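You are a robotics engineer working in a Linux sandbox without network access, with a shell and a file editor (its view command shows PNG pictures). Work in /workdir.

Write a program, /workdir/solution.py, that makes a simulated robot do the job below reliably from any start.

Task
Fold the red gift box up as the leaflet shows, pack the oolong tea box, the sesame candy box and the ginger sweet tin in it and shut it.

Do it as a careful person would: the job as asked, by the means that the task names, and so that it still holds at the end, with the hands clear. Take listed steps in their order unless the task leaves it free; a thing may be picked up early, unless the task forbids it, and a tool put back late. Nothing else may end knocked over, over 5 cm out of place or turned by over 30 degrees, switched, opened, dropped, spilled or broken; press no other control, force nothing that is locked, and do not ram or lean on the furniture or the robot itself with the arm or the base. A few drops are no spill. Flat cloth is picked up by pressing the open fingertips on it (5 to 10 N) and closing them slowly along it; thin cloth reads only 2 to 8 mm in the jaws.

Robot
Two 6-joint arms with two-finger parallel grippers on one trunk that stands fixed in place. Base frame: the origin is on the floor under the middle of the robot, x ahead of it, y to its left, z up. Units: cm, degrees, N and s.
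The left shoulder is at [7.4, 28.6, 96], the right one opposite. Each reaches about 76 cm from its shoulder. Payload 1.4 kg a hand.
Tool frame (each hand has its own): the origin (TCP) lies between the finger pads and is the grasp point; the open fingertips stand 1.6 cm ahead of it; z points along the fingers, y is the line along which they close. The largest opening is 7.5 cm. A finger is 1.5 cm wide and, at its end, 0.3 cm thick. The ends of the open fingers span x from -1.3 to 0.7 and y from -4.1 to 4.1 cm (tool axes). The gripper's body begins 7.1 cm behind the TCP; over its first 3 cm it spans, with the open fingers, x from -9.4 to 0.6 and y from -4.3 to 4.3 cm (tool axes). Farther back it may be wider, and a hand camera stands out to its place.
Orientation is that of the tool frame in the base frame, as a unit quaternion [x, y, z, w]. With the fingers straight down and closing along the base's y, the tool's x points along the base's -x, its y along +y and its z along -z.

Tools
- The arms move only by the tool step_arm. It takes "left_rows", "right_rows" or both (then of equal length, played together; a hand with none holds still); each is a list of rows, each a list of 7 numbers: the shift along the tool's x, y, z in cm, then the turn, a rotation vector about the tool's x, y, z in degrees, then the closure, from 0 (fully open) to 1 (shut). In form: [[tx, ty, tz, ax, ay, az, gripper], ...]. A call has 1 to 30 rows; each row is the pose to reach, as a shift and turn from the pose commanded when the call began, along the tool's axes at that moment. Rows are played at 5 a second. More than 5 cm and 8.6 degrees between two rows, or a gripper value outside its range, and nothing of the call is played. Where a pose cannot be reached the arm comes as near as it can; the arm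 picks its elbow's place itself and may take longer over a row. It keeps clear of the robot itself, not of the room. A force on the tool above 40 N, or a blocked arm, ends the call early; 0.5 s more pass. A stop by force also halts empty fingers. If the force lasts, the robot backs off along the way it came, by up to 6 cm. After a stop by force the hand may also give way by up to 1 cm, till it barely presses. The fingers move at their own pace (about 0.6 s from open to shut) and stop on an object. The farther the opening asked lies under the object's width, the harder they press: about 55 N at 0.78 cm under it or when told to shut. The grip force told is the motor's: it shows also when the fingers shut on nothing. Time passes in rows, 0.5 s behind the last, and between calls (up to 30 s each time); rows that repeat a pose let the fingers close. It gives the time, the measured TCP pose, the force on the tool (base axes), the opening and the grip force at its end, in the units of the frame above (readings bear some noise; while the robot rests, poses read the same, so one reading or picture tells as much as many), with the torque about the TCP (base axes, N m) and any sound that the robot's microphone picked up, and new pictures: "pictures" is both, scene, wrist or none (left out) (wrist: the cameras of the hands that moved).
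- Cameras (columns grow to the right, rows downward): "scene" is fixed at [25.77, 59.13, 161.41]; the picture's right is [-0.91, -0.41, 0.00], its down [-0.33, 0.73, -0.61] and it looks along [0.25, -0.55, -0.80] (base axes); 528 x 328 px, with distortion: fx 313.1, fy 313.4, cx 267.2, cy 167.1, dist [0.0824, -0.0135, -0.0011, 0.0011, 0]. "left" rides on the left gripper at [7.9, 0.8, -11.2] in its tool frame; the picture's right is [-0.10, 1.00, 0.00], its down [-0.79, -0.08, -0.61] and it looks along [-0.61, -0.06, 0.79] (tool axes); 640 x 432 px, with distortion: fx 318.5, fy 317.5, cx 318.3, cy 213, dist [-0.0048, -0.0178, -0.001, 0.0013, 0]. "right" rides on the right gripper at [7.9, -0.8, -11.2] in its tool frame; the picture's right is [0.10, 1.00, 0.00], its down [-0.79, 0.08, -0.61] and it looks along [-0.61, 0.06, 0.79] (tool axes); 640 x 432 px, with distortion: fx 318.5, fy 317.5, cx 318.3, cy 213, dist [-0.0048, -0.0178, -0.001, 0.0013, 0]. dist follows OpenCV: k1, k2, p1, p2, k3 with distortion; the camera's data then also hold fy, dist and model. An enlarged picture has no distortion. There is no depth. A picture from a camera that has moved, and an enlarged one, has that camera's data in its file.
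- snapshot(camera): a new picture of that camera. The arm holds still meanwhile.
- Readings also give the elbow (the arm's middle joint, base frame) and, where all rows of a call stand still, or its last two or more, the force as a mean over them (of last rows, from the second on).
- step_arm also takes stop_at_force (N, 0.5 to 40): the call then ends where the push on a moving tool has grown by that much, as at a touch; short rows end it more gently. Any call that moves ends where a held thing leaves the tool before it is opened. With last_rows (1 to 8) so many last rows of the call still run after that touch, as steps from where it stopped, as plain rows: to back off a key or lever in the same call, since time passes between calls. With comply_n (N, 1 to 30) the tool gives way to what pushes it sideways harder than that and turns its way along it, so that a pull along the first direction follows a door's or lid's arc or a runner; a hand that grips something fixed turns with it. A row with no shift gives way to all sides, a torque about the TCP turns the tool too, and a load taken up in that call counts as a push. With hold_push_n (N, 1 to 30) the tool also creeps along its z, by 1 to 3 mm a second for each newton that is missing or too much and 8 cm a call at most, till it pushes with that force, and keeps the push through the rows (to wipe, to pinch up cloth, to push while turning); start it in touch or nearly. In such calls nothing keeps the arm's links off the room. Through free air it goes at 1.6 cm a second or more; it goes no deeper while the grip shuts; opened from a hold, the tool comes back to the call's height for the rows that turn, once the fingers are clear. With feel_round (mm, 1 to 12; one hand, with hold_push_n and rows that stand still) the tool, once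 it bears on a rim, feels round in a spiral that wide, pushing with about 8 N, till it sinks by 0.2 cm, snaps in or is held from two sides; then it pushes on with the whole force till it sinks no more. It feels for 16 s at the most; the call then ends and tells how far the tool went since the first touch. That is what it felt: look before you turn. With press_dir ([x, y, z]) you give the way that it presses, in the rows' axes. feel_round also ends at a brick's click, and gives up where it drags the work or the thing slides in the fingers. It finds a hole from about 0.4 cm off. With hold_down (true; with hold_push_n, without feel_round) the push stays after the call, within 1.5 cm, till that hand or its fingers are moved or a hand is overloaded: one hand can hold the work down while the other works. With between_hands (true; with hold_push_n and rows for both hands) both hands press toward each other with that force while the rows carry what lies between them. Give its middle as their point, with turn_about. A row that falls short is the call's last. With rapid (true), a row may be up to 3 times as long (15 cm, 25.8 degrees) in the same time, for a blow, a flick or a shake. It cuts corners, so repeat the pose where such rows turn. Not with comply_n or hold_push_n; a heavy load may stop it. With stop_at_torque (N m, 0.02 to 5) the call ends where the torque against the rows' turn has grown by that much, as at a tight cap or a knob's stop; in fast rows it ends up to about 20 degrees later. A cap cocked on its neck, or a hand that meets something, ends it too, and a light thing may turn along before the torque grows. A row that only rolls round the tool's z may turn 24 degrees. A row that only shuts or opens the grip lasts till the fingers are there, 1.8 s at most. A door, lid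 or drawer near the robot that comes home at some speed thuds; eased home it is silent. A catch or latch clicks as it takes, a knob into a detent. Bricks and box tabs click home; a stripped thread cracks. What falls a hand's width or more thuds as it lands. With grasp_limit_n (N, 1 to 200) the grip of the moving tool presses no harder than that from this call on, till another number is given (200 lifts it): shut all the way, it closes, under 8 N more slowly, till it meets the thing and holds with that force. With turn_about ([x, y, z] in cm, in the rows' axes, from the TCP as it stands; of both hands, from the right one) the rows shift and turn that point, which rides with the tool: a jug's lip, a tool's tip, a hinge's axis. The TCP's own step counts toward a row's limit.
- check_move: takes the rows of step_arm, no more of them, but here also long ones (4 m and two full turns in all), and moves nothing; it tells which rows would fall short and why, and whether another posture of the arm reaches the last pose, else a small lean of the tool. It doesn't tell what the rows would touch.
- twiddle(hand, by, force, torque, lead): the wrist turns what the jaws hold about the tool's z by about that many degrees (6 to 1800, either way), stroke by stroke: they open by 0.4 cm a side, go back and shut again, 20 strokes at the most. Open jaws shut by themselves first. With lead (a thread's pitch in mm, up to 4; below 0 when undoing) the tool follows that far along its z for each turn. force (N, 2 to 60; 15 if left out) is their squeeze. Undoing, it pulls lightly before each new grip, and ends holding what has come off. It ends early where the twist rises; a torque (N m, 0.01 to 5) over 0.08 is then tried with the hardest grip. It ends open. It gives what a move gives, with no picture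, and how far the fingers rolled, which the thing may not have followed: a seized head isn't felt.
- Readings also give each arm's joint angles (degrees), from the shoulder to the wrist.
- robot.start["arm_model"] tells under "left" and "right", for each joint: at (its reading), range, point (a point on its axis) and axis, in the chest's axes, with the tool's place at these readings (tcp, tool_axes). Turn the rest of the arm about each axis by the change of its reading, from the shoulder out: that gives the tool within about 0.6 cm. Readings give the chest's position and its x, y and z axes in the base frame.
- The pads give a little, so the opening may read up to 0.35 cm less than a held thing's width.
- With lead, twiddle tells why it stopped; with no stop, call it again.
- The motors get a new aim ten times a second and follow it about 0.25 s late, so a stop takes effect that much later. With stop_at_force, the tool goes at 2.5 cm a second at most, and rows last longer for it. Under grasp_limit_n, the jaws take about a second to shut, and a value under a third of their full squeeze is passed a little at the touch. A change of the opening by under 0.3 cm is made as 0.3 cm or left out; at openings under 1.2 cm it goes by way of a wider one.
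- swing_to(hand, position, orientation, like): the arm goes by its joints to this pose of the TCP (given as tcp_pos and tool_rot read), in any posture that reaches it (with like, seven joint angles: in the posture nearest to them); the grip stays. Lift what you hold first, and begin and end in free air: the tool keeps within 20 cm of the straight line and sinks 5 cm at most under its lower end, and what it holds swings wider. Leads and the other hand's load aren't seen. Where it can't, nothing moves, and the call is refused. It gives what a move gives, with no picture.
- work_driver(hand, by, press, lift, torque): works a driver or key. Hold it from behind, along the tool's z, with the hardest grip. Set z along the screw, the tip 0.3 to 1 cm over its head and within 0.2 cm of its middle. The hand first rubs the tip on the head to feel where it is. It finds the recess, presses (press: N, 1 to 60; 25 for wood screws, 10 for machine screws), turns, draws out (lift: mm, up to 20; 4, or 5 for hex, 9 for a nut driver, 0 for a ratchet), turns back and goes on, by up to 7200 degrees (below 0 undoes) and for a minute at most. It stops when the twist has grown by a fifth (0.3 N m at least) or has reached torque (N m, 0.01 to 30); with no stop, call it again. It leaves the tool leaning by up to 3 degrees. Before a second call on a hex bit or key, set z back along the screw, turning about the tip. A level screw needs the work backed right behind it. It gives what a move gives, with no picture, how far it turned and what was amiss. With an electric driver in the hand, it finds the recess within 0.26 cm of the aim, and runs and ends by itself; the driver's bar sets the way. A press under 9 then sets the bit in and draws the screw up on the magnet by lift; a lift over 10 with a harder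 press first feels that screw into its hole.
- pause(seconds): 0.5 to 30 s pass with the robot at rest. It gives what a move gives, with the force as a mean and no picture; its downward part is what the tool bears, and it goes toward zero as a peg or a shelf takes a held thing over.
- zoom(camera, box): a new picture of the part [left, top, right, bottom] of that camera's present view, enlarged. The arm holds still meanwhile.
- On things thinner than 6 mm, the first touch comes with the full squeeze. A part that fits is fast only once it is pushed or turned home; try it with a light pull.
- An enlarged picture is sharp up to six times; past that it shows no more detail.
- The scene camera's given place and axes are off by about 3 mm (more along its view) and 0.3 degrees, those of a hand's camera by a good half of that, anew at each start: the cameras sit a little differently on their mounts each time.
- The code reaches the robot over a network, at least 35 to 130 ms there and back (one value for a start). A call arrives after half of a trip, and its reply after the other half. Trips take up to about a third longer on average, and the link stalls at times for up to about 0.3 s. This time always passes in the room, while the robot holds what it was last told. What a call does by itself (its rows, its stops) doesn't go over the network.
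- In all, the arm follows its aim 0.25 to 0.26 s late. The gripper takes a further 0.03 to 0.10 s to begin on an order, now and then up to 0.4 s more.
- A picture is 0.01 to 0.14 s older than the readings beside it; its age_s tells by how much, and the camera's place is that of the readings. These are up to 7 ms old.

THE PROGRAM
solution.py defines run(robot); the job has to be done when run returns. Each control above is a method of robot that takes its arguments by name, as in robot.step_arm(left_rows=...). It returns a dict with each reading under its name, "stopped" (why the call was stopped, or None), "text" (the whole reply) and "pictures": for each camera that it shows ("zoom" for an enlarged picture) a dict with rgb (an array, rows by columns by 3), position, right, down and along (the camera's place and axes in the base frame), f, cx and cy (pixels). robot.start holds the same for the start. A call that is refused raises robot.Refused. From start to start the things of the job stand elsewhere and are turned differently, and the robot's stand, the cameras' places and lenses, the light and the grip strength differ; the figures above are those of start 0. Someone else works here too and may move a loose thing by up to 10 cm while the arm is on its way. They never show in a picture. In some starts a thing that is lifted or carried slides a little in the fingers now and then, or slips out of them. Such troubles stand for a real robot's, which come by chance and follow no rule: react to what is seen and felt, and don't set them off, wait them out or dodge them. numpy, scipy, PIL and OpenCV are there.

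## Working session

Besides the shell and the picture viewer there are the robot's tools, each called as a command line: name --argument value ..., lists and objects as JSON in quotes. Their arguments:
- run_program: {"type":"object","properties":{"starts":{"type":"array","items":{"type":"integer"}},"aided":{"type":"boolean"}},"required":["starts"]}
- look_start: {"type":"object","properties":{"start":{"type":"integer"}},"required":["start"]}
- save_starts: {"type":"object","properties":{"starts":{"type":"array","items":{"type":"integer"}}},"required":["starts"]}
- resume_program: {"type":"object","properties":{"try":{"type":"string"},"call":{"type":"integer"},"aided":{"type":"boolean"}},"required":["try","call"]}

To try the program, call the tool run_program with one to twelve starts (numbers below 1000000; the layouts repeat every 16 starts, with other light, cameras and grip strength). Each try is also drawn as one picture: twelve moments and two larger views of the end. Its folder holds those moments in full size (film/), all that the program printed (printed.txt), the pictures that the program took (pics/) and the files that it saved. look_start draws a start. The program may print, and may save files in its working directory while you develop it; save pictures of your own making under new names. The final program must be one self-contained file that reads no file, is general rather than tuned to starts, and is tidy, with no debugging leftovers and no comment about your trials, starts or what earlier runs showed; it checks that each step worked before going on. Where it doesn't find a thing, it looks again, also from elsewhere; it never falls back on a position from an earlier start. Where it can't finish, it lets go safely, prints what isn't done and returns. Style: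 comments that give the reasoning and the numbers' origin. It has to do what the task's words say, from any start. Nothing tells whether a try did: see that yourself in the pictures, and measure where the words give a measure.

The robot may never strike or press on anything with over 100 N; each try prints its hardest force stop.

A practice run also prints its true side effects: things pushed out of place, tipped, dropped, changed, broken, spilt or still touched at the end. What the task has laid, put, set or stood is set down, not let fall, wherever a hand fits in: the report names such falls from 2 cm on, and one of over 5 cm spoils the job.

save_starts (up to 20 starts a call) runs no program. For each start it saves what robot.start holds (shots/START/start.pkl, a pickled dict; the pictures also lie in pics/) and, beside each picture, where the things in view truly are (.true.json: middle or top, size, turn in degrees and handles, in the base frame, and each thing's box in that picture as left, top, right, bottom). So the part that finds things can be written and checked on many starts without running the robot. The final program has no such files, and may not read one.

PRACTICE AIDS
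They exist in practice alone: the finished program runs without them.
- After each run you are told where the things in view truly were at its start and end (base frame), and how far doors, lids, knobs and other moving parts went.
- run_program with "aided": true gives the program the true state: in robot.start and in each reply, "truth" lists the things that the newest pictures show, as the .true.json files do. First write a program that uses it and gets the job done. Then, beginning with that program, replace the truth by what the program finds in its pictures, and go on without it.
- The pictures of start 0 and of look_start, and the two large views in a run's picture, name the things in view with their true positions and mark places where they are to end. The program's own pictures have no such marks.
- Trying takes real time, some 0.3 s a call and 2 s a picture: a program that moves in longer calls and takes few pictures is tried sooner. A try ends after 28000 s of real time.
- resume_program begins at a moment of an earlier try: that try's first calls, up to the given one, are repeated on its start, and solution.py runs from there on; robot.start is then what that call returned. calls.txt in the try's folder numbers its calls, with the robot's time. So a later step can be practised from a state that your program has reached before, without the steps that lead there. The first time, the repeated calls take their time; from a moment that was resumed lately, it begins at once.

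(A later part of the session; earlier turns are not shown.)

```bash
cd /workdir; ls -R runs/002_start10 | head -70; head -c 1500 runs/002_start10/printed.txt; cat runs/002_start10/calls.txt
```

```text
runs/002_start10:
calls.txt
film
film.png
leaf.png
pics
printed.txt
solution.py

runs/002_start10/film:
00_0s.png
01_0s.png
02_0s.png
03_0s.png
04_0s.png
05_0s.png
06_1s.png
07_1s.png
08_1s.png
09_1s.png
10_1s.png
11_1s.png

runs/002_start10/pics:
000_left.json
000_left.png
000_right.json
000_right.png
000_scene.json
000_scene.png
001_zoom.json
001_zoom.png
002_zoom.json
002_zoom.png
003_zoom.json
003_zoom.png
004_zoom.json
004_zoom.png
005_zoom.json
005_zoom.png
006_zoom.json
006_zoom.png
007_zoom.json
007_zoom.png
008_zoom.json
008_zoom.png
009_zoom.json
009_zoom.png
010_zoom.json
010_zoom.png
011_zoom.json
011_zoom.png
1.86 times; it has an f, cx and cy of its own
[{'name': 'red gift box', 'centre': [39.4, 20.8, 74.1], 'size': [20.6, 12.8, 0.3], 'yaw': -57.0, 'tilt': 0, 'foot_top_z': [74.0, 74.3]}, {'name': 'oolong tea box', 'centre': [33.8, -34.1, 75.5], 'size': [11.5, 4.6, 2.2], 'yaw': 5.0, 'tilt': 0, 'foot_top_z': [74.4, 76.6]}, {'name': 'red gift box inside', 'top': [39.7, 21.0, 74.3], 'size': [16.2, 10.1], 'yaw': -57.0}, {'name': 'sesame candy box', 'centre': [33.1, -26.5, 75.3], 'size': [10.0, 4.4, 1.8], 'yaw': 5.0, 'tilt': 0, 'foot_top_z': [74.4, 76.2]}, {'name': 'ginger sweet tin', 'centre': [32.5, -18.8, 75.3], 'size': [5.0, 5.0, 1.8], 'yaw': 5.0, 'tilt': 0, 'foot_top_z': [74.4, 76.2]}, {'name': 'red gift box front wall', 'centre': [31.2, 15.5, 74.1], 'moves': 'turns', 'axis': [-0.55, 0.84, 0.0], 'pivot': [34.0, 17.3, 74.1], 'now': 0.0, 'shut_open': [90.0, 0.0]}, {'name': 'red gift box right front ear', 'centre': [38.3, 4.7, 74.1], 'handles': [[39.9, 3.0, 74.1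]], 'moves': 'turns', 'axis': [-0.84, -0.55, 0.0], 'pivot': [36.5, 7.0, 74.1], 'now': -0.0, 'shut_open': [90.0, 0.0]}, {'name': 'gift tray', 'centre': [33.1, -26.5, 74.7], 'size': [16.0, 24.0, 1.4], 'yaw': 5.0, 'tilt': 0, 'foot_top_z': [74.0, 75.4]}, {'name': 'red gift box right outer wall', 'centre': [46.8, 9.3, 74.1], 'moves': 'turns', 'axis': [-0.84, -0.55, 0.0], 'pivot': [45.0, 12.1, 74.1], 'now': 0.0, 'shut_open': [90.0, 0.0]}, {'name': 'red gift box left front ear', 'centre': [24.2, 26.3, 74.1], 'handles': [[23.3, 28.5, 1 0.1 s zoom
2 0.2 s zoom
3 0.2 s zoom
4 0.3 s zoom
5 0.3 s zoom
6 0.4 s zoom
7 0.5 s zoom
8 0.5 s zoom
9 0.6 s zoom
10 0.6 s zoom
11 0.7 s zoom
```

View /workdir/runs/002_start10/leaf.png

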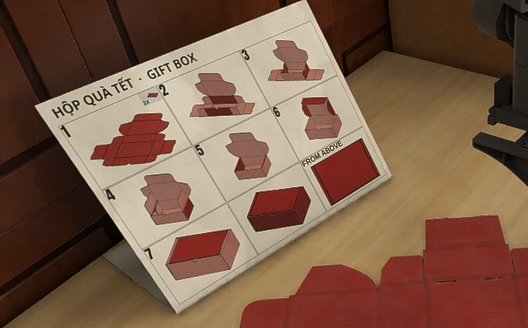

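View /workdir/runs/002_start10/film.png

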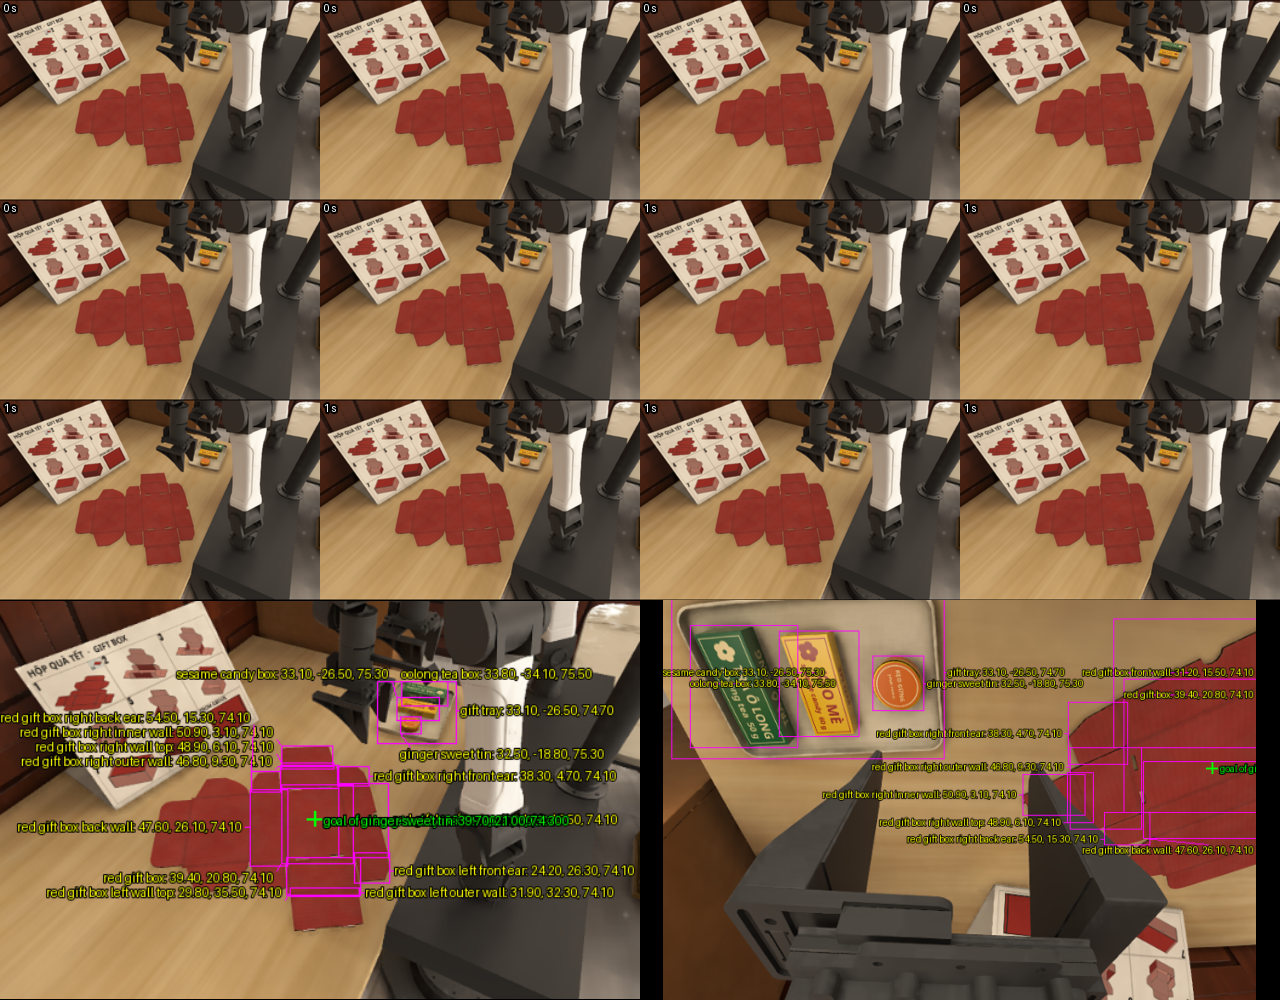

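```bash
cd /workdir; python3 -c "
from PIL import Image
W=Image.new('RGB',(528*3,328*3))
for i in range(9):
    im=Image.open(f'runs/002_start10/pics/{i+2:03d}_zoom.png'); print(im.size)
    W.paste(im,(528*(i%3),328*(i//3)))
W.save('leaf_all.png')
"; cat runs/002_start10/pics/011_zoom.json
```

```text
(528, 328)
(528, 328)
(528, 328)
(528, 328)
(528, 328)
(528, 328)
(528, 328)
(528, 328)
(528, 328)
{"position": [9.77, 76.26, 142.79], "right": [-0.8948, -0.4464, 0.0], "down": [-0.3178, 0.6371, -0.7022], "along": [0.3135, -0.6284, -0.712], "f": 676.6, "cx": 339.9, "cy": 113.6, "age_s": 0.079}
```

View /workdir/leaf_all.png

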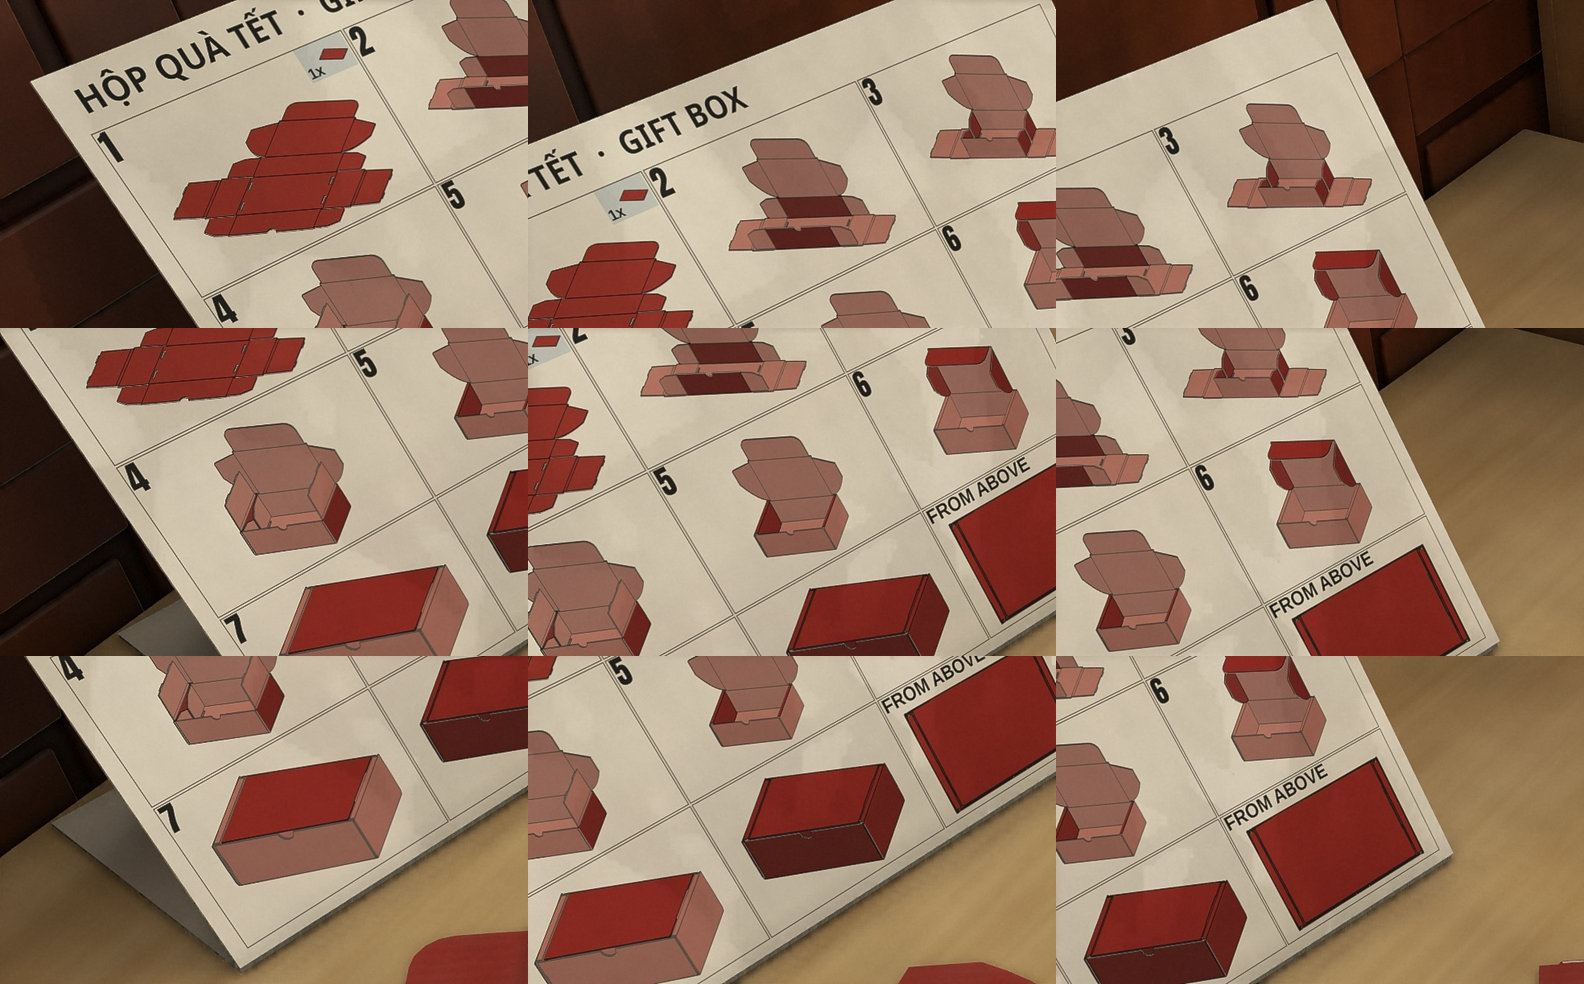

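View /workdir/runs/002_start10/pics/011_zoom.png

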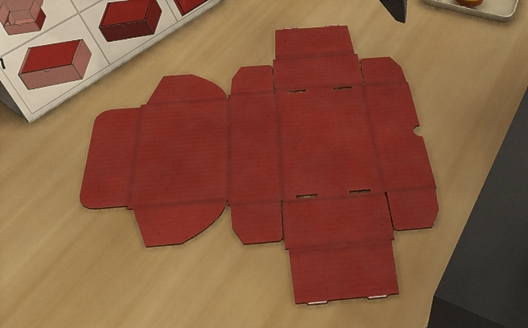

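```bash
cd /workdir; pip list 2>/dev/null | head -40; which gcc g++ cc; cat > geo.py <<'E'
import json,glob,sys,pickle,numpy as np
acc={}
for s in range(16):
    seen={}
    for f in glob.glob(f'shots/{s}/pics/*.true.json'):
        for t in json.load(open(f))['things']:
            seen[t['name']]=t
    b=seen['red gift box']
    a=np.radians(b['yaw']); 
    R=np.array([[np.cos(a),np.sin(a),0],[-np.sin(a),np.cos(a),0],[0,0,1]])
    for k,t in seen.items():
        if k.startswith('red gift box '):
            for key in('centre','pivot','handles','top'):
                if key in t:
                    p=np.array(t[key]).reshape(-1,3)[0]
                    acc.setdefault((k[13:],key),[]).append(R@(p-np.array(b['centre'])))
            if 'axis' in t: acc.setdefault((k[13:],'axis'),[]).append(R@np.array(t['axis']))
for k in sorted(acc): print(k,len(acc[k]),np.round(np.mean(acc[k],0),2))
E
python3 geo.py
```

```text
('back wall', 'axis') 16 [ 1. -0.  0.]
('back wall', 'centre') 16 [0.02 9.81 0.  ]
('back wall', 'pivot') 16 [0.02 6.37 0.  ]
('front wall', 'axis') 16 [-1.  0.  0.]
('front wall', 'centre') 16 [-0.02 -9.77  0.  ]
('front wall', 'pivot') 16 [-0.01 -6.42  0.  ]
('inside', 'top') 16 [0.01 0.38 0.2 ]
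('left back ear', 'axis') 10 [0. 1. 0.]
('left back ear', 'centre') 10 [-12.84   9.69   0.  ]
('left back ear', 'handles') 10 [-15.16   9.29   0.  ]
('left back ear', 'pivot') 10 [-9.97  9.88  0.  ]
('left front ear', 'axis') 15 [0. 1. 0.]
('left front ear', 'centre') 15 [-12.88  -9.66   0.  ]
('left front ear', 'handles') 15 [-15.21  -9.27   0.  ]
('left front ear', 'pivot') 15 [-10.    -9.87   0.  ]
('left inner wall', 'axis') 6 [0. 1. 0.]
('left inner wall', 'centre') 6 [-21.14   0.05   0.  ]
('left inner wall', 'handles') 6 [-23.73   0.06   0.  ]
('left inner wall', 'pivot') 6 [-17.77   0.04   0.  ]
('left lid wing', 'axis') 4 [0. 1. 0.]
('left lid wing', 'centre') 4 [-11.76  19.52   0.  ]
('left lid wing', 'handles') 4 [-14.26  20.88   0.  ]
('left lid wing', 'pivot') 4 [-9.18 19.28  0.  ]
('left outer wall', 'axis') 16 [0. 1. 0.]
('left outer wall', 'centre') 16 [-1.374e+01  1.000e-02  0.000e+00]
('left outer wall', 'pivot') 16 [-1.033e+01  1.000e-02  0.000e+00]
('left wall top', 'axis') 13 [0. 1. 0.]
('left wall top', 'centre') 13 [-17.46   0.03   0.  ]
('left wall top', 'pivot') 13 [-17.13   0.03   0.  ]
('lid', 'axis') 4 [ 1. -0.  0.]
('lid', 'centre') 4 [ 0.04 19.45  0.  ]
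('lid', 'pivot') 4 [ 0.04 13.23  0.  ]
('right back ear', 'axis') 12 [-0. -1.  0.]
('right back ear', 'centre') 12 [12.89  9.64  0.  ]
('right back ear', 'handles') 12 [15.2   9.25  0.  ]
('right back ear', 'pivot') 12 [10.    9.87  0.  ]
('right front ear', 'axis') 14 [-0. -1.  0.]
('right front ear', 'centre') 14 [12.86 -9.69  0.  ]
('right front ear', 'handles') 14 [15.17 -9.31  0.  ]
('right front ear', 'pivot') 14 [ 9.97 -9.91  0.  ]
('right inner wall', 'axis') 11 [-0. -1.  0.]
('right inner wall', 'centre') 11 [21.17 -0.05  0.  ]
('right inner wall', 'handles') 11 [23.72 -0.05  0.  ]
('right inner wall', 'pivot') 11 [17.81 -0.05  0.  ]
('right lid wing', 'axis') 2 [-0. -1.  0.]
('right lid wing', 'centre') 2 [11.74 19.54  0.  ]
('right lid wing', 'handles') 2 [14.27 20.81  0.  ]
('right lid wing', 'pivot') 2 [ 9.16 19.32  0.  ]
('right outer wall', 'axis') 14 [-0. -1.  0.]
('right outer wall', 'centre') 14 [13.75 -0.03  0.  ]
('right outer wall', 'pivot') 14 [10.34 -0.02  0.  ]
('right wall top', 'axis') 11 [-0. -1.  0.]
('right wall top', 'centre') 11 [17.5  -0.05  0.  ]
('right wall top', 'pivot') 11 [17.13 -0.03  0.  ]
('tuck flap', 'axis') 1 [1.   0.01 0.  ]
('tuck flap', 'centre') 1 [-0.11 28.76  0.  ]
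('tuck flap', 'handles') 1 [-0.12 30.99  0.  ]
('tuck flap', 'pivot') 1 [-0.14 25.71  0.  ]which: no gcc in (/usr/local/sbin:/usr/local/bin:/usr/sbin:/usr/bin:/sbin:/bin)
which: no g++ in (/usr/local/sbin:/usr/local/bin:/usr/sbin:/usr/bin:/sbin:/bin)
which: no cc in (/usr/local/sbin:/usr/local/bin:/usr/sbin:/usr/bin:/sbin:/bin)
```

```bash
cd /workdir; cat > solution.py <<'E'
import numpy as np, pickle
def run(robot):
    out=[]
    for b in [[180,145,268,200],[250,145,338,200],[180,190,268,245],[250,190,338,245],[180,225,268,280],[250,225,338,280],[120,150,208,205],[120,195,208,250],[215,110,303,165]]:
        r=robot.zoom(camera='scene',box=b)
        out.append(r['pictures']['zoom'])
    pickle.dump(out,open('z.pkl','wb'))
    r=robot.check_move(left_rows=[[0,0,0,0,60,0,0]])
    print(r['text'])
    r=robot.step_arm(left_rows=[[0,0,-1,0,0,0,1]]*3,pictures='both')
    print(r['text']); print(r.keys())
E
```

```text
(no output)
```

run_program --starts '[10]'

```text
start 10: the program ran to its end; ended at 2 s after 11 calls; force stops 0; side effects: none; picture: runs/003_start10/film.png
truly, at the start (base frame, cm): red gift box middle [39.4, 20.8, 74.1], turned -57.0 degrees; oolong tea box middle [33.8, -34.1, 75.5], turned 5.0 degrees; red gift box inside top [39.7, 21.0, 74.3], turned -57.0 degrees; sesame candy box middle [33.1, -26.5, 75.3], turned 5.0 degrees; ginger sweet tin middle [32.5, -18.8, 75.3], turned 5.0 degrees; red gift box front wall middle [31.2, 15.5, 74.1], turned to 0.0 degrees (shut 90.0, open 0.0); red gift box right front ear middle [38.3, 4.7, 74.1], turned to -0.0 degrees (shut 90.0, open 0.0); gift tray middle [33.1, -26.5, 74.7], turned 5.0 degrees; red gift box right outer wall middle [46.8, 9.3, 74.1], turned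 to 0.0 degrees (shut 90.0, open 0.0); red gift box left front ear middle [24.2, 26.3, 74.1], turned to -0.0 degrees (shut 90.0, open 0.0); red gift box right wall top middle [48.9, 6.1, 74.1], turned to 0.0 degrees (shut 90.0, open 0.0); red gift box left outer wall middle [31.9, 32.3, 74.1], turned to 0.0 degrees (shut 90.0, open 0.0); red gift box back wall middle [47.6, 26.1, 74.1], turned to -0.0 degrees (shut 90.0, open 0.0); red gift box right inner wall middle [50.9, 3.1, 74.1], turned to 0.0 degrees (shut 90.0, open 0.0); red gift box left wall top middle [29.8, 35.5, 74.1], turned to 0.0 degrees (shut 90.0, open 0.0); red gift box right back ear middle [54.5, 15.3, 74.1], turned to 0.0 degrees (shut 90.0, open 0.0)
truly, at the end (base frame, cm): red gift box middle [39.4, 20.8, 74.1], turned -57.0 degrees; oolong tea box middle [33.8, -34.1, 75.5], turned 5.0 degrees; red gift box inside top [39.7, 21.0, 74.3], turned -57.0 degrees; sesame candy box middle [33.1, -26.5, 75.3], turned 5.0 degrees; ginger sweet tin middle [32.5, -18.8, 75.3], turned 5.0 degrees; red gift box front wall middle [31.2, 15.5, 74.1], turned to 0.0 degrees (shut 90.0, open 0.0); red gift box right front ear middle [38.3, 4.7, 74.1], turned to -0.0 degrees (shut 90.0, open 0.0); gift tray middle [33.1, -26.5, 74.7], turned 5.0 degrees; red gift box right outer wall middle [46.8, 9.3, 74.1], turned to 0.0 degrees (shut 90.0, open 0.0); red gift box left front ear middle [24.2, 26.3, 74.1], turned to -0.0 degrees (shut 90.0, open 0.0); red gift box right wall top middle [48.9, 6.1, 74.1], turned to 0.0 degrees (shut 90.0, open 0.0); red gift box left outer wall middle [31.9, 32.3, 74.1], turned to 0.0 degrees (shut 90.0, open 0.0); red gift box back wall middle [47.6, 26.1, 74.1], turned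 to -0.0 degrees (shut 90.0, open 0.0); red gift box right inner wall middle [50.9, 3.1, 74.1], turned to 0.0 degrees (shut 90.0, open 0.0); red gift box left wall top middle [29.8, 35.5, 74.1], turned to 0.0 degrees (shut 90.0, open 0.0); red gift box right back ear middle [54.5, 15.3, 74.1], turned to 0.0 degrees (shut 90.0, open 0.0)
truly, parts that move: red gift box front wall turns from 90 (shut) to 0 (open) degrees: 0 at the start, 0 to 0 on the way, 0 at the end; red gift box right front ear turns from 90 (shut) to 0 (open) degrees: -0 at the start, -0 to -0 on the way, -0 at the end; red gift box right outer wall turns from 90 (shut) to 0 (open) degrees: 0 at the start, 0 to 0 on the way, 0 at the end; red gift box left front ear turns from 90 (shut) to 0 (open) degrees: -0 at the start, -0 to -0 on the way, -0 at the end; red gift box right wall top turns from 90 (shut) to 0 (open) degrees: 0 at the start, 0 to 0 on the way, 0 at the end; red gift box left outer wall turns from 90 (shut) to 0 (open) degrees: 0 at the start, 0 to 0 on the way, 0 at the end; red gift box back wall turns from 90 (shut) to 0 (open) degrees: -0 at the start, -0 to -0 on the way, -0 at the end; red gift box right inner wall turns from 90 (shut) to 0 (open) degrees: 0 at the start, 0 to 0 on the way, 0 at the end
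left hand would fall short: row 1 (row 1: joint 4 at its end (1 is at the shoulder); short by 0.1 cm and 42.0 degrees; no clear posture reaches the last pose from here)
t: 1.7
left_tcp_pos: [31.32, 11.88, 96.26]
left_tool_rot: [0.0, 1.0, 0.002, 0.001]
left_force: [-2.2, 1.2, -0.4]
left_mean force: [-1.57, 1.23, -1.81]
left_torque: [-0.01, -0.01, 0.02]
left_width: 0.0
left_gripper_force: 44.3
left_joint angles: [31.5, 16.8, 0.0, 89.2, 74.1, 90.2, 31.5]
left_elbow: [14.2, 25.0, 121.29]
right_tcp_pos: [30.58, -13.42, 95.39]
right_tool_rot: [0.001, 1.0, 0.004, 0.0]
right_force: [0.1, -0.4, -0.4]
right_mean force: [-0.32, -0.11, -0.3]
right_torque: [-0.01, 0.04, 0.0]
right_width: 7.49
right_gripper_force: 0.1
right_joint angles: [29.6, 13.5, 0.0, 95.3, 70.9, 89.7, 29.7]
right_elbow: [13.09, -25.98, 121.7]
left joints allow a turn about the tool's z of: [160.0, -80.0]
chest position: [0.01, -0.03, 95.98]
chest axes: [[1.0, 0.0, 0.0], [0.0, 1.0, 0.0], [0.0, 0.0, 1.0]]
dict_keys(['stopped', 'text', 't', 'left_tcp_pos', 'left_tool_rot', 'left_force', 'left_mean force', 'left_torque', 'left_width', 'left_gripper_force', 'left_joint angles', 'left_elbow', 'right_tcp_pos', 'right_tool_rot', 'right_force', 'right_mean force', 'right_torque', 'right_width', 'right_gripper_force', 'right_joint angles', 'right_elbow', "left joints allow a turn about the tool's z of", 'chest position', 'chest axes', 'pictures'])
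```

```bash
cd /workdir; cat > rect.py <<'E'
import pickle,numpy as np,cv2
Z=pickle.load(open('runs/003_start10/z.pkl','rb'))
a=np.radians(-57); c=np.array([39.4,20.8])
S=24
xs=np.arange(-27,27,1/S); ys=np.arange(34,-16,-1/S)
X,Y=np.meshgrid(xs,ys)
P=np.stack([c[0]+np.cos(a)*X-np.sin(a)*Y,c[1]+np.sin(a)*X+np.cos(a)*Y,np.full_like(X,74.2)],-1)
acc=np.zeros(X.shape+(3,));w=np.zeros(X.shape)
for z in Z:
    d=P-z['position']; zz=d@z['along']
    u=(z['f']*(d@z['right'])/zz+z['cx']).astype('f4'); v=(z['f']*(d@z['down'])/zz+z['cy']).astype('f4')
    im=cv2.remap(z['rgb'],u,v,cv2.INTER_CUBIC)
    ww=np.clip(np.minimum(np.minimum(u,527-u),np.minimum(v,327-v)),0,None)**2
    acc+=im*ww[...,None]; w+=ww
im=np.clip(acc/np.maximum(w,1e-6)[...,None]*1.5,0,255).astype('u1')
for x in range(-25,27,5):
    cv2.line(im,(int((x+27)*S),0),(int((x+27)*S),12),(255,255,0)); cv2.putText(im,str(x),(int((x+27)*S),25),0,.5,(255,255,0))
for y in range(-15,34,5):
    cv2.line(im,(0,int((34-y)*S)),(12,int((34-y)*S)),(255,255,0)); cv2.putText(im,str(y),(15,int((34-y)*S)),0,.5,(255,255,0))
cv2.imwrite('rect.png',im[...,::-1])
E
python3 rect.py
```

```text
(no output)
```

View /workdir/rect.png

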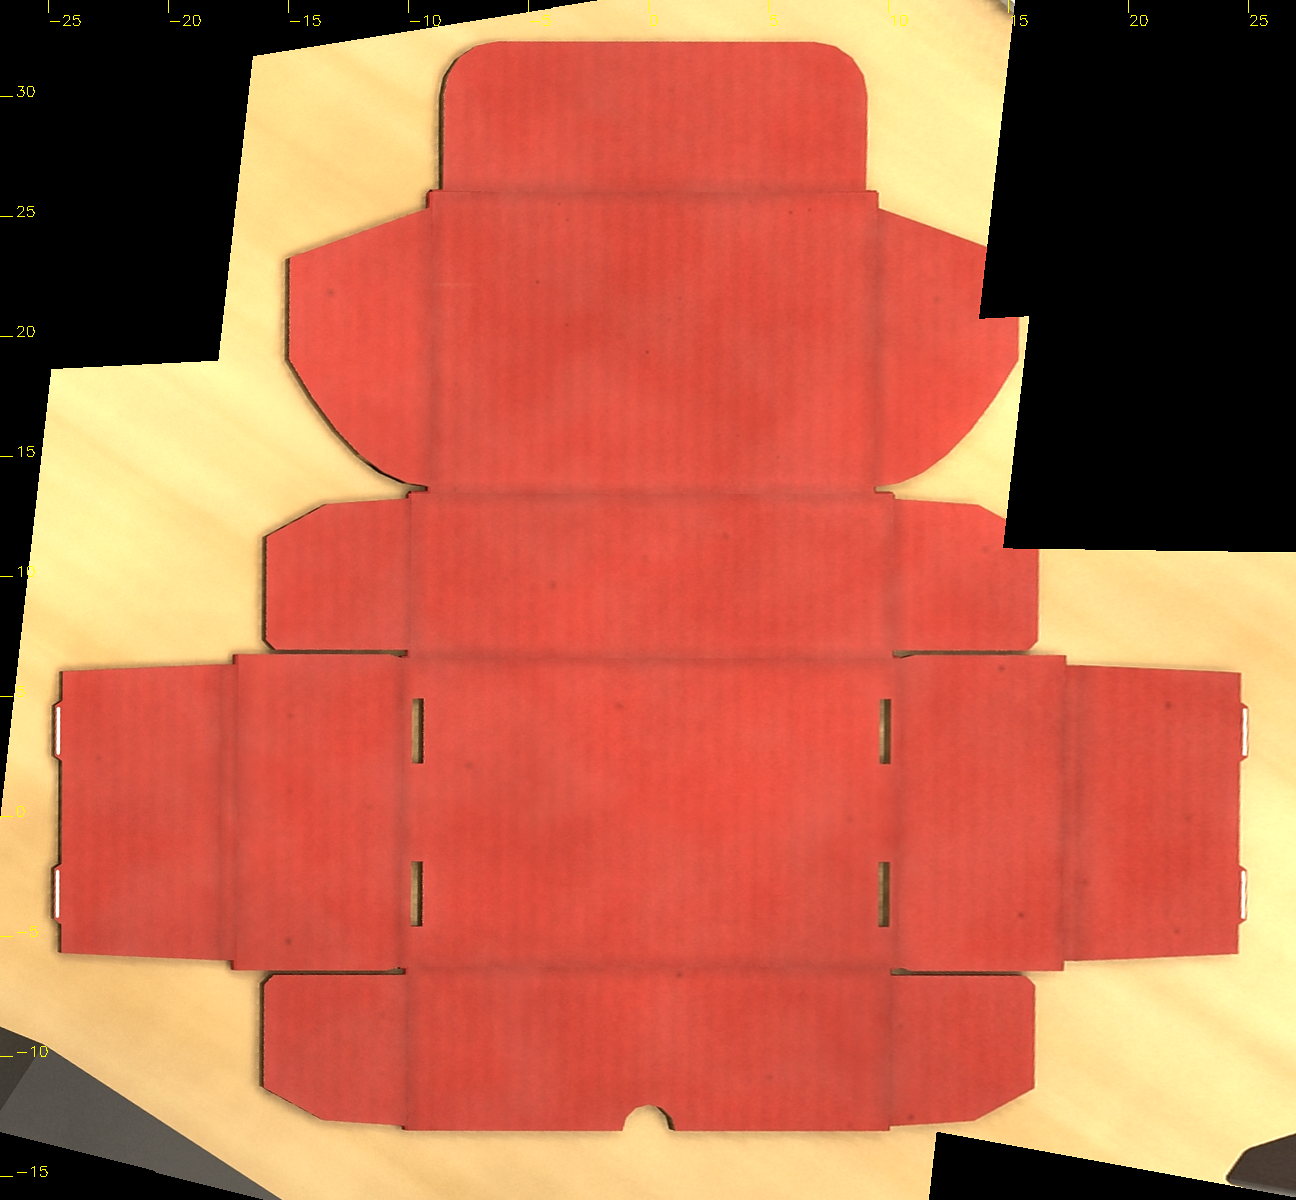

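```bash
cd /workdir
cat > kin.py <<'E'
import numpy as np,pickle
from scipy.spatial.transform import Rotation as Rot
def rot(axis,deg):
    a=np.asarray(axis,float);a=a/np.linalg.norm(a);t=np.radians(deg)
    K=np.array([[0,-a[2],a[1]],[a[2],0,-a[0]],[-a[1],a[0],0]])
    return np.eye(3)+np.sin(t)*K+(1-np.cos(t))*K@K
class Arm:
    J=[0,1,3,4,5,6]
    def __init__(s,start,h):
        m=start['arm_model'][h]; c=np.array(start['chest position'])
        s.at=np.array(m['at'])[s.J]; s.rng=np.array(m['range'])[s.J]
        s.pt=np.array(m['point'])[s.J]+c; s.ax=np.array(m['axis'])[s.J]
        s.tcp=np.array(m['tcp'])+c; s.R0=np.array(m['tool_axes']).T
    def fk(s,q,full=False):
        R=np.eye(3);t=np.zeros(3);P=[];A=[]
        for i in range(6):
            P.append(R@s.pt[i]+t);A.append(R@s.ax[i])
            Ri=rot(s.ax[i],q[i]-s.at[i]); t=t+R@(s.pt[i]-Ri@s.pt[i]); R=R@Ri
        p=R@s.tcp+t
        return (p,R@s.R0,np.array(P),np.array(A)) if full else (p,R@s.R0)
    def ik(s,p,R,q0=None,it=60):
        q=np.array(s.at if q0 is None else q0,float)
        for _ in range(it):
            pp,RR,P,A=s.fk(q,True)
            e=np.r_[p-pp,20*Rot.from_matrix(R@RR.T).as_rotvec()]
            if np.abs(e).max()<1e-2:break
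            Jm=np.r_[np.cross(A,pp-P).T,20*A.T]
            d=np.degrees(Jm.T@np.linalg.solve(Jm@Jm.T+1.0*np.eye(6),e))
            q=np.clip(q+d*min(1,25/np.abs(d).max()),s.rng[:,0],s.rng[:,1])
        return q,np.linalg.norm(e)
if __name__=='__main__':
    st=pickle.load(open('shots/0/start.pkl','rb'))
    a=Arm(st,'left')
    print(a.fk([0,0,90,0,90,0],True))
    print('reach along radial: tilt (outward +) vs r at z=75.5; shows j4 or -')
    for tilt in(-60,-45,-30,-15,0,15,30,45,60):
        row=[]
        for r in range(15,75,4):
            R=rot([0,1,0],-tilt)@np.diag([-1.,1,-1])
            q,e=a.ik(np.array([6+r,30,75.5]),R,[0,40,80,40,90,0])
            row.append('%4d'%q[3] if e<.1 else '   -')
        print('%4d'%tilt,''.join(row))
    print('    ',''.join('%4d'%r for r in range(15,75,4)))
E
python3 kin.py
```

```text
(array([ 56.54440974,  30.00913475, 124.02477323]), array([[ 2.17380126e-05, -1.02907650e-04,  1.00003504e+00],
       [-3.02601676e-05,  1.00003864e+00,  9.97183703e-05],
       [-1.00000481e+00, -2.11334723e-05,  4.58055366e-05]]), array([[  6.01      ,  30.        ,  91.93      ],
       [  8.01172289,  30.002338  ,  96.02      ],
       [  8.01156385,  30.00087397, 122.42162302],
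       [ 32.50877577,  30.00001123, 128.42009012],
       [ 39.90818271,  30.00521799, 132.373285  ],
       [ 43.43905894,  30.00196748, 128.42979638]]), array([[ 0.00000000e+00,  0.00000000e+00, -1.00000000e+00],
       [-5.79358378e-05,  9.99986498e-01,  0.00000000e+00],
       [-5.79358378e-05,  9.99986498e-01,  1.24536260e-17],
       [-5.79358378e-05,  9.99986498e-01, -1.60848193e-17],
       [-1.31050088e-05, -7.59260001e-10,  9.99998505e-01],
       [-1.00003504e+00, -9.97183703e-05, -4.58055366e-05]]))
reach along radial: tilt (outward +) vs r at z=75.5; shows j4 or -
 -60   73  82   -   -   -   -   -   -   -   -   -   -   -   -   -
 -45   59  66  74  84   -   -   -   -   -   -   -   -   -   -   -
 -30   44  50  57  64  73  84   -   -   -   -   -   -   -   -   -
 -15   29  34  39  45  52  59  69   -   -   -   -   -   -   -   -
   0   14  17  21  26  31  37  43  51  63   -   -   -   -   -   -
  15   -2  -1   1   4   9  13  19  25  32  41  57   -   -   -   -
  30    - -25 -23 -19 -15 -11  -6  -1   4  11  18  29   -   -   -
  45    -   -   - -54 -47 -41 -35 -30 -24 -18 -11  -3   5  22   -
  60    -   -   -   -   - -79 -69 -62 -54 -47 -40 -33 -25 -15   0
       15  19  23  27  31  35  39  43  47  51  55  59  63  67  71
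```

```bash
cd /workdir; python3 -c "
from PIL import Image
W=Image.new('RGB',(1280,864))
W.paste(Image.open('shots/10/pics/000_left.png'),(0,0))
import glob
f=sorted(glob.glob('runs/003_start10/pics/*left.png'))[-1];print(f)
W.paste(Image.open(f),(640,0))
W.paste(Image.open('shots/4/pics/000_scene.png').crop((100,0,300,135)).resize((640,432),Image.BICUBIC),(0,432))
W.paste(Image.open('shots/13/pics/000_scene.png').crop((260,10,460,145)).resize((640,432),Image.BICUBIC),(640,432))
W.save('v.png')
"
```

```text
runs/003_start10/pics/011_left.png
```

View /workdir/v.png

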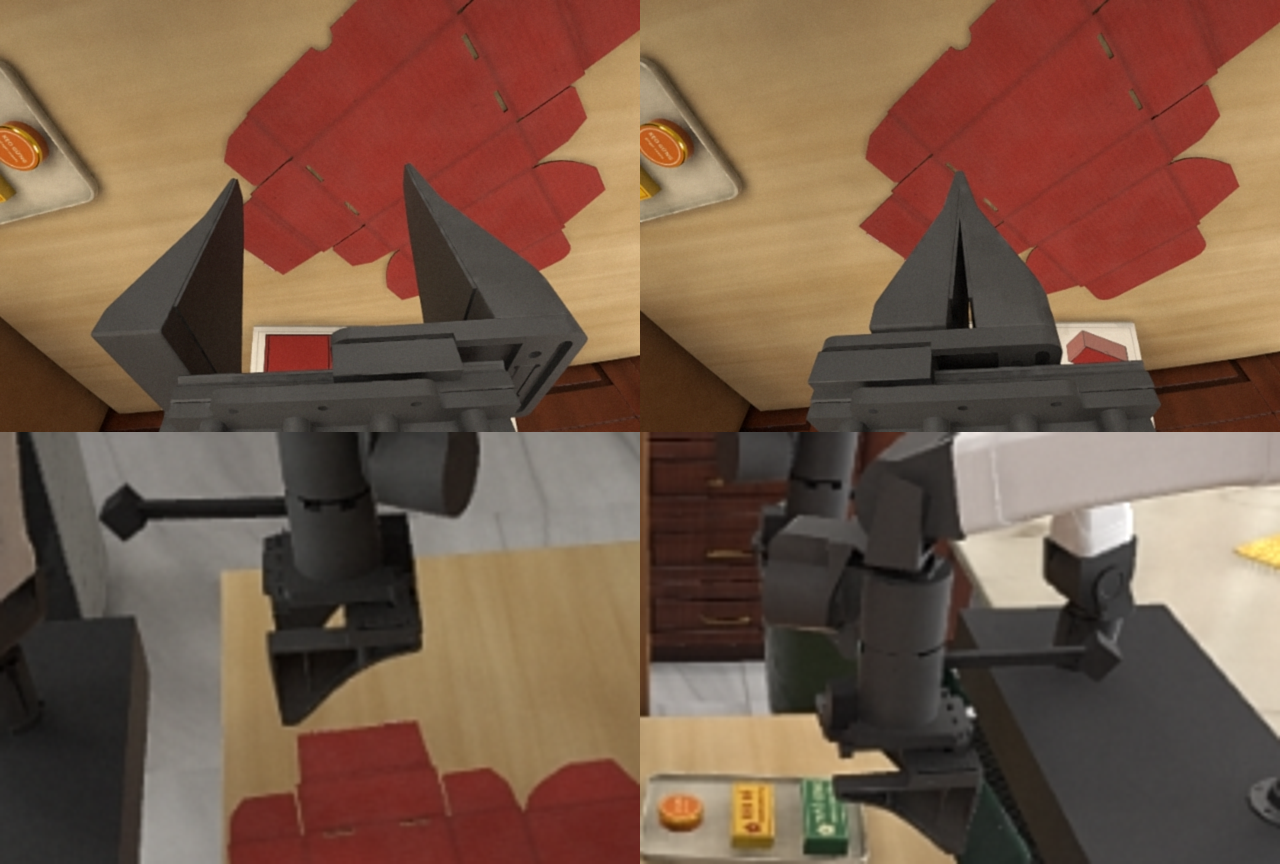

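```bash
cd /workdir; cat > lib0.py <<'E'
import numpy as np,pickle,cv2
from scipy.spatial.transform import Rotation as Rot
np.set_printoptions(precision=2,suppress=True,linewidth=200)
LOG=open('log.txt','w')
def log(*a): print(*a,file=LOG,flush=True)
def rot(axis,deg):
    a=np.asarray(axis,float);return Rot.from_rotvec(a/np.linalg.norm(a)*np.radians(deg)).as_matrix()
def frame(z,x):
    z=np.asarray(z,float);z=z/np.linalg.norm(z);x=np.asarray(x,float);x=x-z*(x@z);x/=np.linalg.norm(x)
    return np.c_[x,np.cross(z,x),z]
DOWN=np.diag([-1.,1,-1])
def rv(R): return np.degrees(Rot.from_matrix(R).as_rotvec())
class Bot:
    def __init__(s,robot):
        s.rb=robot; s.r=robot.start; s.cmd={};s.g={};s.truth={};s.rec=[]
        for h in('left','right'):
            s.cmd[h]=s.pose(h); s.g[h]=float(np.clip(1-s.r[h+'_width']/7.5,0,1))
        s.note(s.r)
    def note(s,r):
        for t in r.get('truth',[]) or []:
            s.truth[t['name'].replace('red gift box ','')]=dict(t,t=r.get('t'))
    def pose(s,h): return np.array(s.r[h+'_tcp_pos']),Rot.from_quat(s.r[h+'_tool_rot']).as_matrix()
    def force(s,h): return np.array(s.r[h+'_force'])
    def rows(s,h,wps,v,w):
        p,R=s.cmd[h];g=s.g[h];out=[]
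        for wp in wps:
            p1=p if wp[0] is None else np.array(wp[0],float);R1=R if len(wp)<2 or wp[1] is None else wp[1];g1=g if len(wp)<3 or wp[2] is None else wp[2]
            d=rv(R.T@R1);n=max(1,int(np.ceil(max(np.linalg.norm(p1-p)/v,np.linalg.norm(d)/w))))
            for i in range(1,n+1): out.append((p+(p1-p)*i/n,R@Rot.from_rotvec(np.radians(d)*i/n).as_matrix(),g1))
            p,R,g=p1,R1,g1
        return out
    def go(s,left=None,right=None,v=3.,w=8.,tag='',**kw):
        P={h:s.rows(h,x,v,w) for h,x in(('left',left),('right',right)) if x is not None}
        n=max(len(x) for x in P.values())
        for h in P:P[h]+=[P[h][-1]]*(n-len(P[h]))
        pic=kw.pop('pictures',None)
        for k in range(0,n,30):
            a=dict(kw)
            for h in P:
                p0,R0=s.cmd[h]
                a[h+'_rows']=[[*map(float,R0.T@(p-p0)),*map(float,rv(R0.T@R)),float(g)] for p,R,g in P[h][k:k+30]]
            if pic and k+30>=n:a['pictures']=pic
            s.r=s.rb.step_arm(**a);s.note(s.r)
            for h in P:
                p,R,g=P[h][k:k+30][-1];s.cmd[h]=(p,R);s.g[h]=g
            if s.r['stopped']:
                log('  STOP',s.r['stopped'])
                for h in P:s.cmd[h]=s.pose(h)
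                break
        for h in P:
            p,R=s.pose(h)
            log(tag,'t',s.r['t'],h[0],'at',p,'err',p-s.cmd[h][0],rv(R@s.cmd[h][1].T).round(1),'F',s.force(h),'w',s.r[h+'_width'])
        extra=[l for l in s.r['text'].split('\n') if not l.startswith(('left_','right_','chest','t:','left joints','right joints','stopped'))]
        if extra: log('   ',extra)
        return s.r
    def snap(s,cam):
        r=s.rb.snapshot(camera=cam);s.note(r);return r['pictures'][cam]
    def zoom_at(s,P,half,cam='scene',save=None):
        c=s.rb.start['pictures'][cam] if 'scene' in s.rb.start['pictures'] else s.scene
        d=np.array(P)-c['position'];z=d@c['along'];u=c['f']*(d@c['right'])/z+c['cx'];v=c['f']*(d@c['down'])/z+c['cy']
        k=c['f']*half/z
        r=s.rb.zoom(camera=cam,box=[max(0,int(u-k*1.6)),max(0,int(v-k)),min(528,int(u+k*1.6)),min(328,int(v+k))]);s.note(r)
        return r['pictures']['zoom']
    def ang(s):
        t=max(x['t'] or 0 for x in s.truth.values())
        b=s.truth['red gift box']
        log('   BOX',b['centre'],b['yaw'],b.get('tilt'),{k.replace('left','L').replace('right','R').replace(' wall',''):x['now'] for k,x in s.truth.items() if 'now' in x and abs(x['now'])>.4})
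    def bx(s):
        b=s.truth['red gift box'];R=rot([0,0,1],b['yaw']);c=np.array([*b['centre'][:2],74.0])
        return c,R
E
cat > mk.sh <<'E'
#!/bin/bash
cat "$@" > solution.py
python3 -m py_compile solution.py
E
chmod +x mk.sh
cat > e1.py <<'E'
def run(robot):
    b=Bot(robot); out=[]
    b.go(left=[(None,)]*3,right=[(None,)]*3,tag='still')
    b.go(right=[([30,-35,100],DOWN)])
    for p,R in [([36,20,92],DOWN),([36,20,84],DOWN),([42,10,84],DOWN),([30,10,84],rot([0,0,1],-45)@DOWN),([36,25,84],rot([0,0,1],-90)@DOWN),([36,15,84],rot([0,0,1],45)@DOWN),([40,15,84],rot([0,1,0],-30)@DOWN),([36,15,84],rot([1,0,0],-35)@DOWN),([36,20,92],DOWN)]:
        r=b.go(left=[(p,R)],pictures='wrist'); out.append(r)
        log(r['left_joint angles'])
    b.go(left=[([36,20,80],DOWN,1)]); b.zoom_at([36,20,84],7)
    b.go(left=[([36,20,80],rot([0,0,1],-90)@DOWN,1)]); b.zoom_at([36,20,84],7)
    b.go(left=[([36,20,80],rot([0,0,1],-90)@DOWN,0)]*3); b.zoom_at([36,20,84],7)
    b.go(left=[([36,20,80],DOWN,1)]*3)
    b.go(left=[([36,20,74],DOWN,1)],v=.3,stop_at_force=3,tag='touch')
    b.go(left=[(None,)]*3,tag='still')
    r=b.go(left=[(None,)]*10,tag='push',hold_push_n=6,hold_down=True,pictures='wrist');out.append(r)
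    b.go(left=[(None,)]*3,tag='still')
    b.go(left=[(b.cmd['left'][0]+[0,0,3],)],tag='up3')
    pickle.dump(out,open('o.pkl','wb'))
E
./mk.sh lib0.py e1.py
```

```text
(no output)
```

run_program --starts '[4]' --aided true

```text
start 4: the program ran to its end; ended at 37 s after 23 calls; force stops 0; side effects: none; picture: runs/004_start4/film.png
truly, at the start (base frame, cm): red gift box middle [36.2, 15.2, 74.1], turned -87.0 degrees; oolong tea box middle [56.4, -20.7, 75.5], turned 97.0 degrees; red gift box inside top [36.6, 15.2, 74.3], turned -87.0 degrees; sesame candy box middle [48.9, -21.7, 75.3], turned 97.0 degrees; ginger sweet tin middle [41.2, -22.7, 75.3], turned 97.0 degrees; red gift box front wall middle [26.4, 14.6, 74.1], turned to 0.0 degrees (shut 90.0, open 0.0); red gift box right front ear middle [27.2, 1.8, 74.1], turned to -0.0 degrees (shut 90.0, open 0.0); red gift box right outer wall middle [36.9, 1.4, 74.1], turned to 0.0 degrees (shut 90.0, open 0.0); red gift box left front ear middle [25.8, 27.5, 74.1], turned to -0.0 degrees (shut 90.0, open 0.0); red gift box back wall middle [46.0, 15.7, 74.1], turned to -0.0 degrees (shut 90.0, open 0.0); red gift box left outer wall middle [35.5, 28.9, 74.1], turned to 0.0 degrees (shut 90.0, open 0.0); red gift box right wall top middle [37.1, -2.3, 74.1], turned to 0.0 degrees (shut 90.0, open 0.0); red gift box right back ear middle [46.5, 2.8, 74.1], turned to 0.0 degrees (shut 90.0, open 0.0); red gift box left wall top middle [35.3, 32.6, 74.1], turned to 0.0 degrees (shut 90.0, open 0.0); red gift box right inner wall middle [37.3, -6.0, 74.1], turned to 0.0 degrees (shut 90.0, open 0.0); red gift box left back ear middle [45.2, 28.5, 74.1], turned to 0.0 degrees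 (shut 90.0, open 0.0)
truly, at the end (base frame, cm): red gift box middle [36.2, 15.2, 74.1], turned -87.0 degrees; oolong tea box middle [56.4, -20.7, 75.5], turned 97.0 degrees; red gift box inside top [36.6, 15.2, 74.3], turned -87.0 degrees; sesame candy box middle [48.9, -21.7, 75.3], turned 97.0 degrees; ginger sweet tin middle [41.2, -22.7, 75.3], turned 97.0 degrees; red gift box left outer wall middle [35.5, 28.9, 74.1], turned to 0.0 degrees (shut 90.0, open 0.0); red gift box back wall middle [46.0, 15.7, 74.1], turned to -0.0 degrees (shut 90.0, open 0.0); red gift box front wall middle [26.4, 14.6, 74.2], turned to 0.0 degrees (shut 90.0, open 0.0); red gift box left back ear middle [45.2, 28.5, 74.2], turned to 0.0 degrees (shut 90.0, open 0.0); red gift box left wall top middle [35.3, 32.6, 74.2], turned to -0.0 degrees (shut 90.0, open 0.0); red gift box left inner wall middle [35.1, 36.3, 74.1], turned to -0.0 degrees (shut 90.0, open 0.0); red gift box right outer wall middle [36.9, 1.4, 74.1], turned to -0.0 degrees (shut 90.0, open 0.0); red gift box lid middle [55.6, 16.2, 74.1], turned to 0.0 degrees (shut 90.0, open 0.0); red gift box right back ear middle [46.5, 2.8, 74.1], turned to -0.0 degrees (shut 90.0, open 0.0); red gift box right front ear middle [27.2, 1.8, 74.2], turned to -0.0 degrees (shut 90.0, open 0.0); red gift box left lid wing middle [55.1, 27.9, 74.1], turned to 0.0 degrees (shut 90.0, open 0.0)
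truly, parts that move: red gift box front wall turns from 90 (shut) to 0 (open) degrees: 0 at the start, 0 to 0 on the way, 0 at the end; red gift box right front ear turns from 90 (shut) to 0 (open) degrees: -0 at the start, -0 to -0 on the way, -0 at the end; red gift box right outer wall turns from 90 (shut) to 0 (open) degrees: 0 at the start, 0 to 0 on the way, -0 at the end; red gift box left front ear turns from 90 (shut) to 0 (open) degrees: -0 at the start, -0 to -0 on the way, 0 at the end; red gift box back wall turns from 90 (shut) to 0 (open) degrees: -0 at the start, -0 to -0 on the way, -0 at the end; red gift box left outer wall turns from 90 (shut) to 0 (open) degrees: 0 at the start, 0 to 0 on the way, 0 at the end; red gift box right wall top turns from 90 (shut) to 0 (open) degrees: 0 at the start, 0 to 0 on the way, 0 at the end; red gift box right back ear turns from 90 (shut) to 0 (open) degrees: 0 at the start, 0 to 0 on the way, -0 at the end
```

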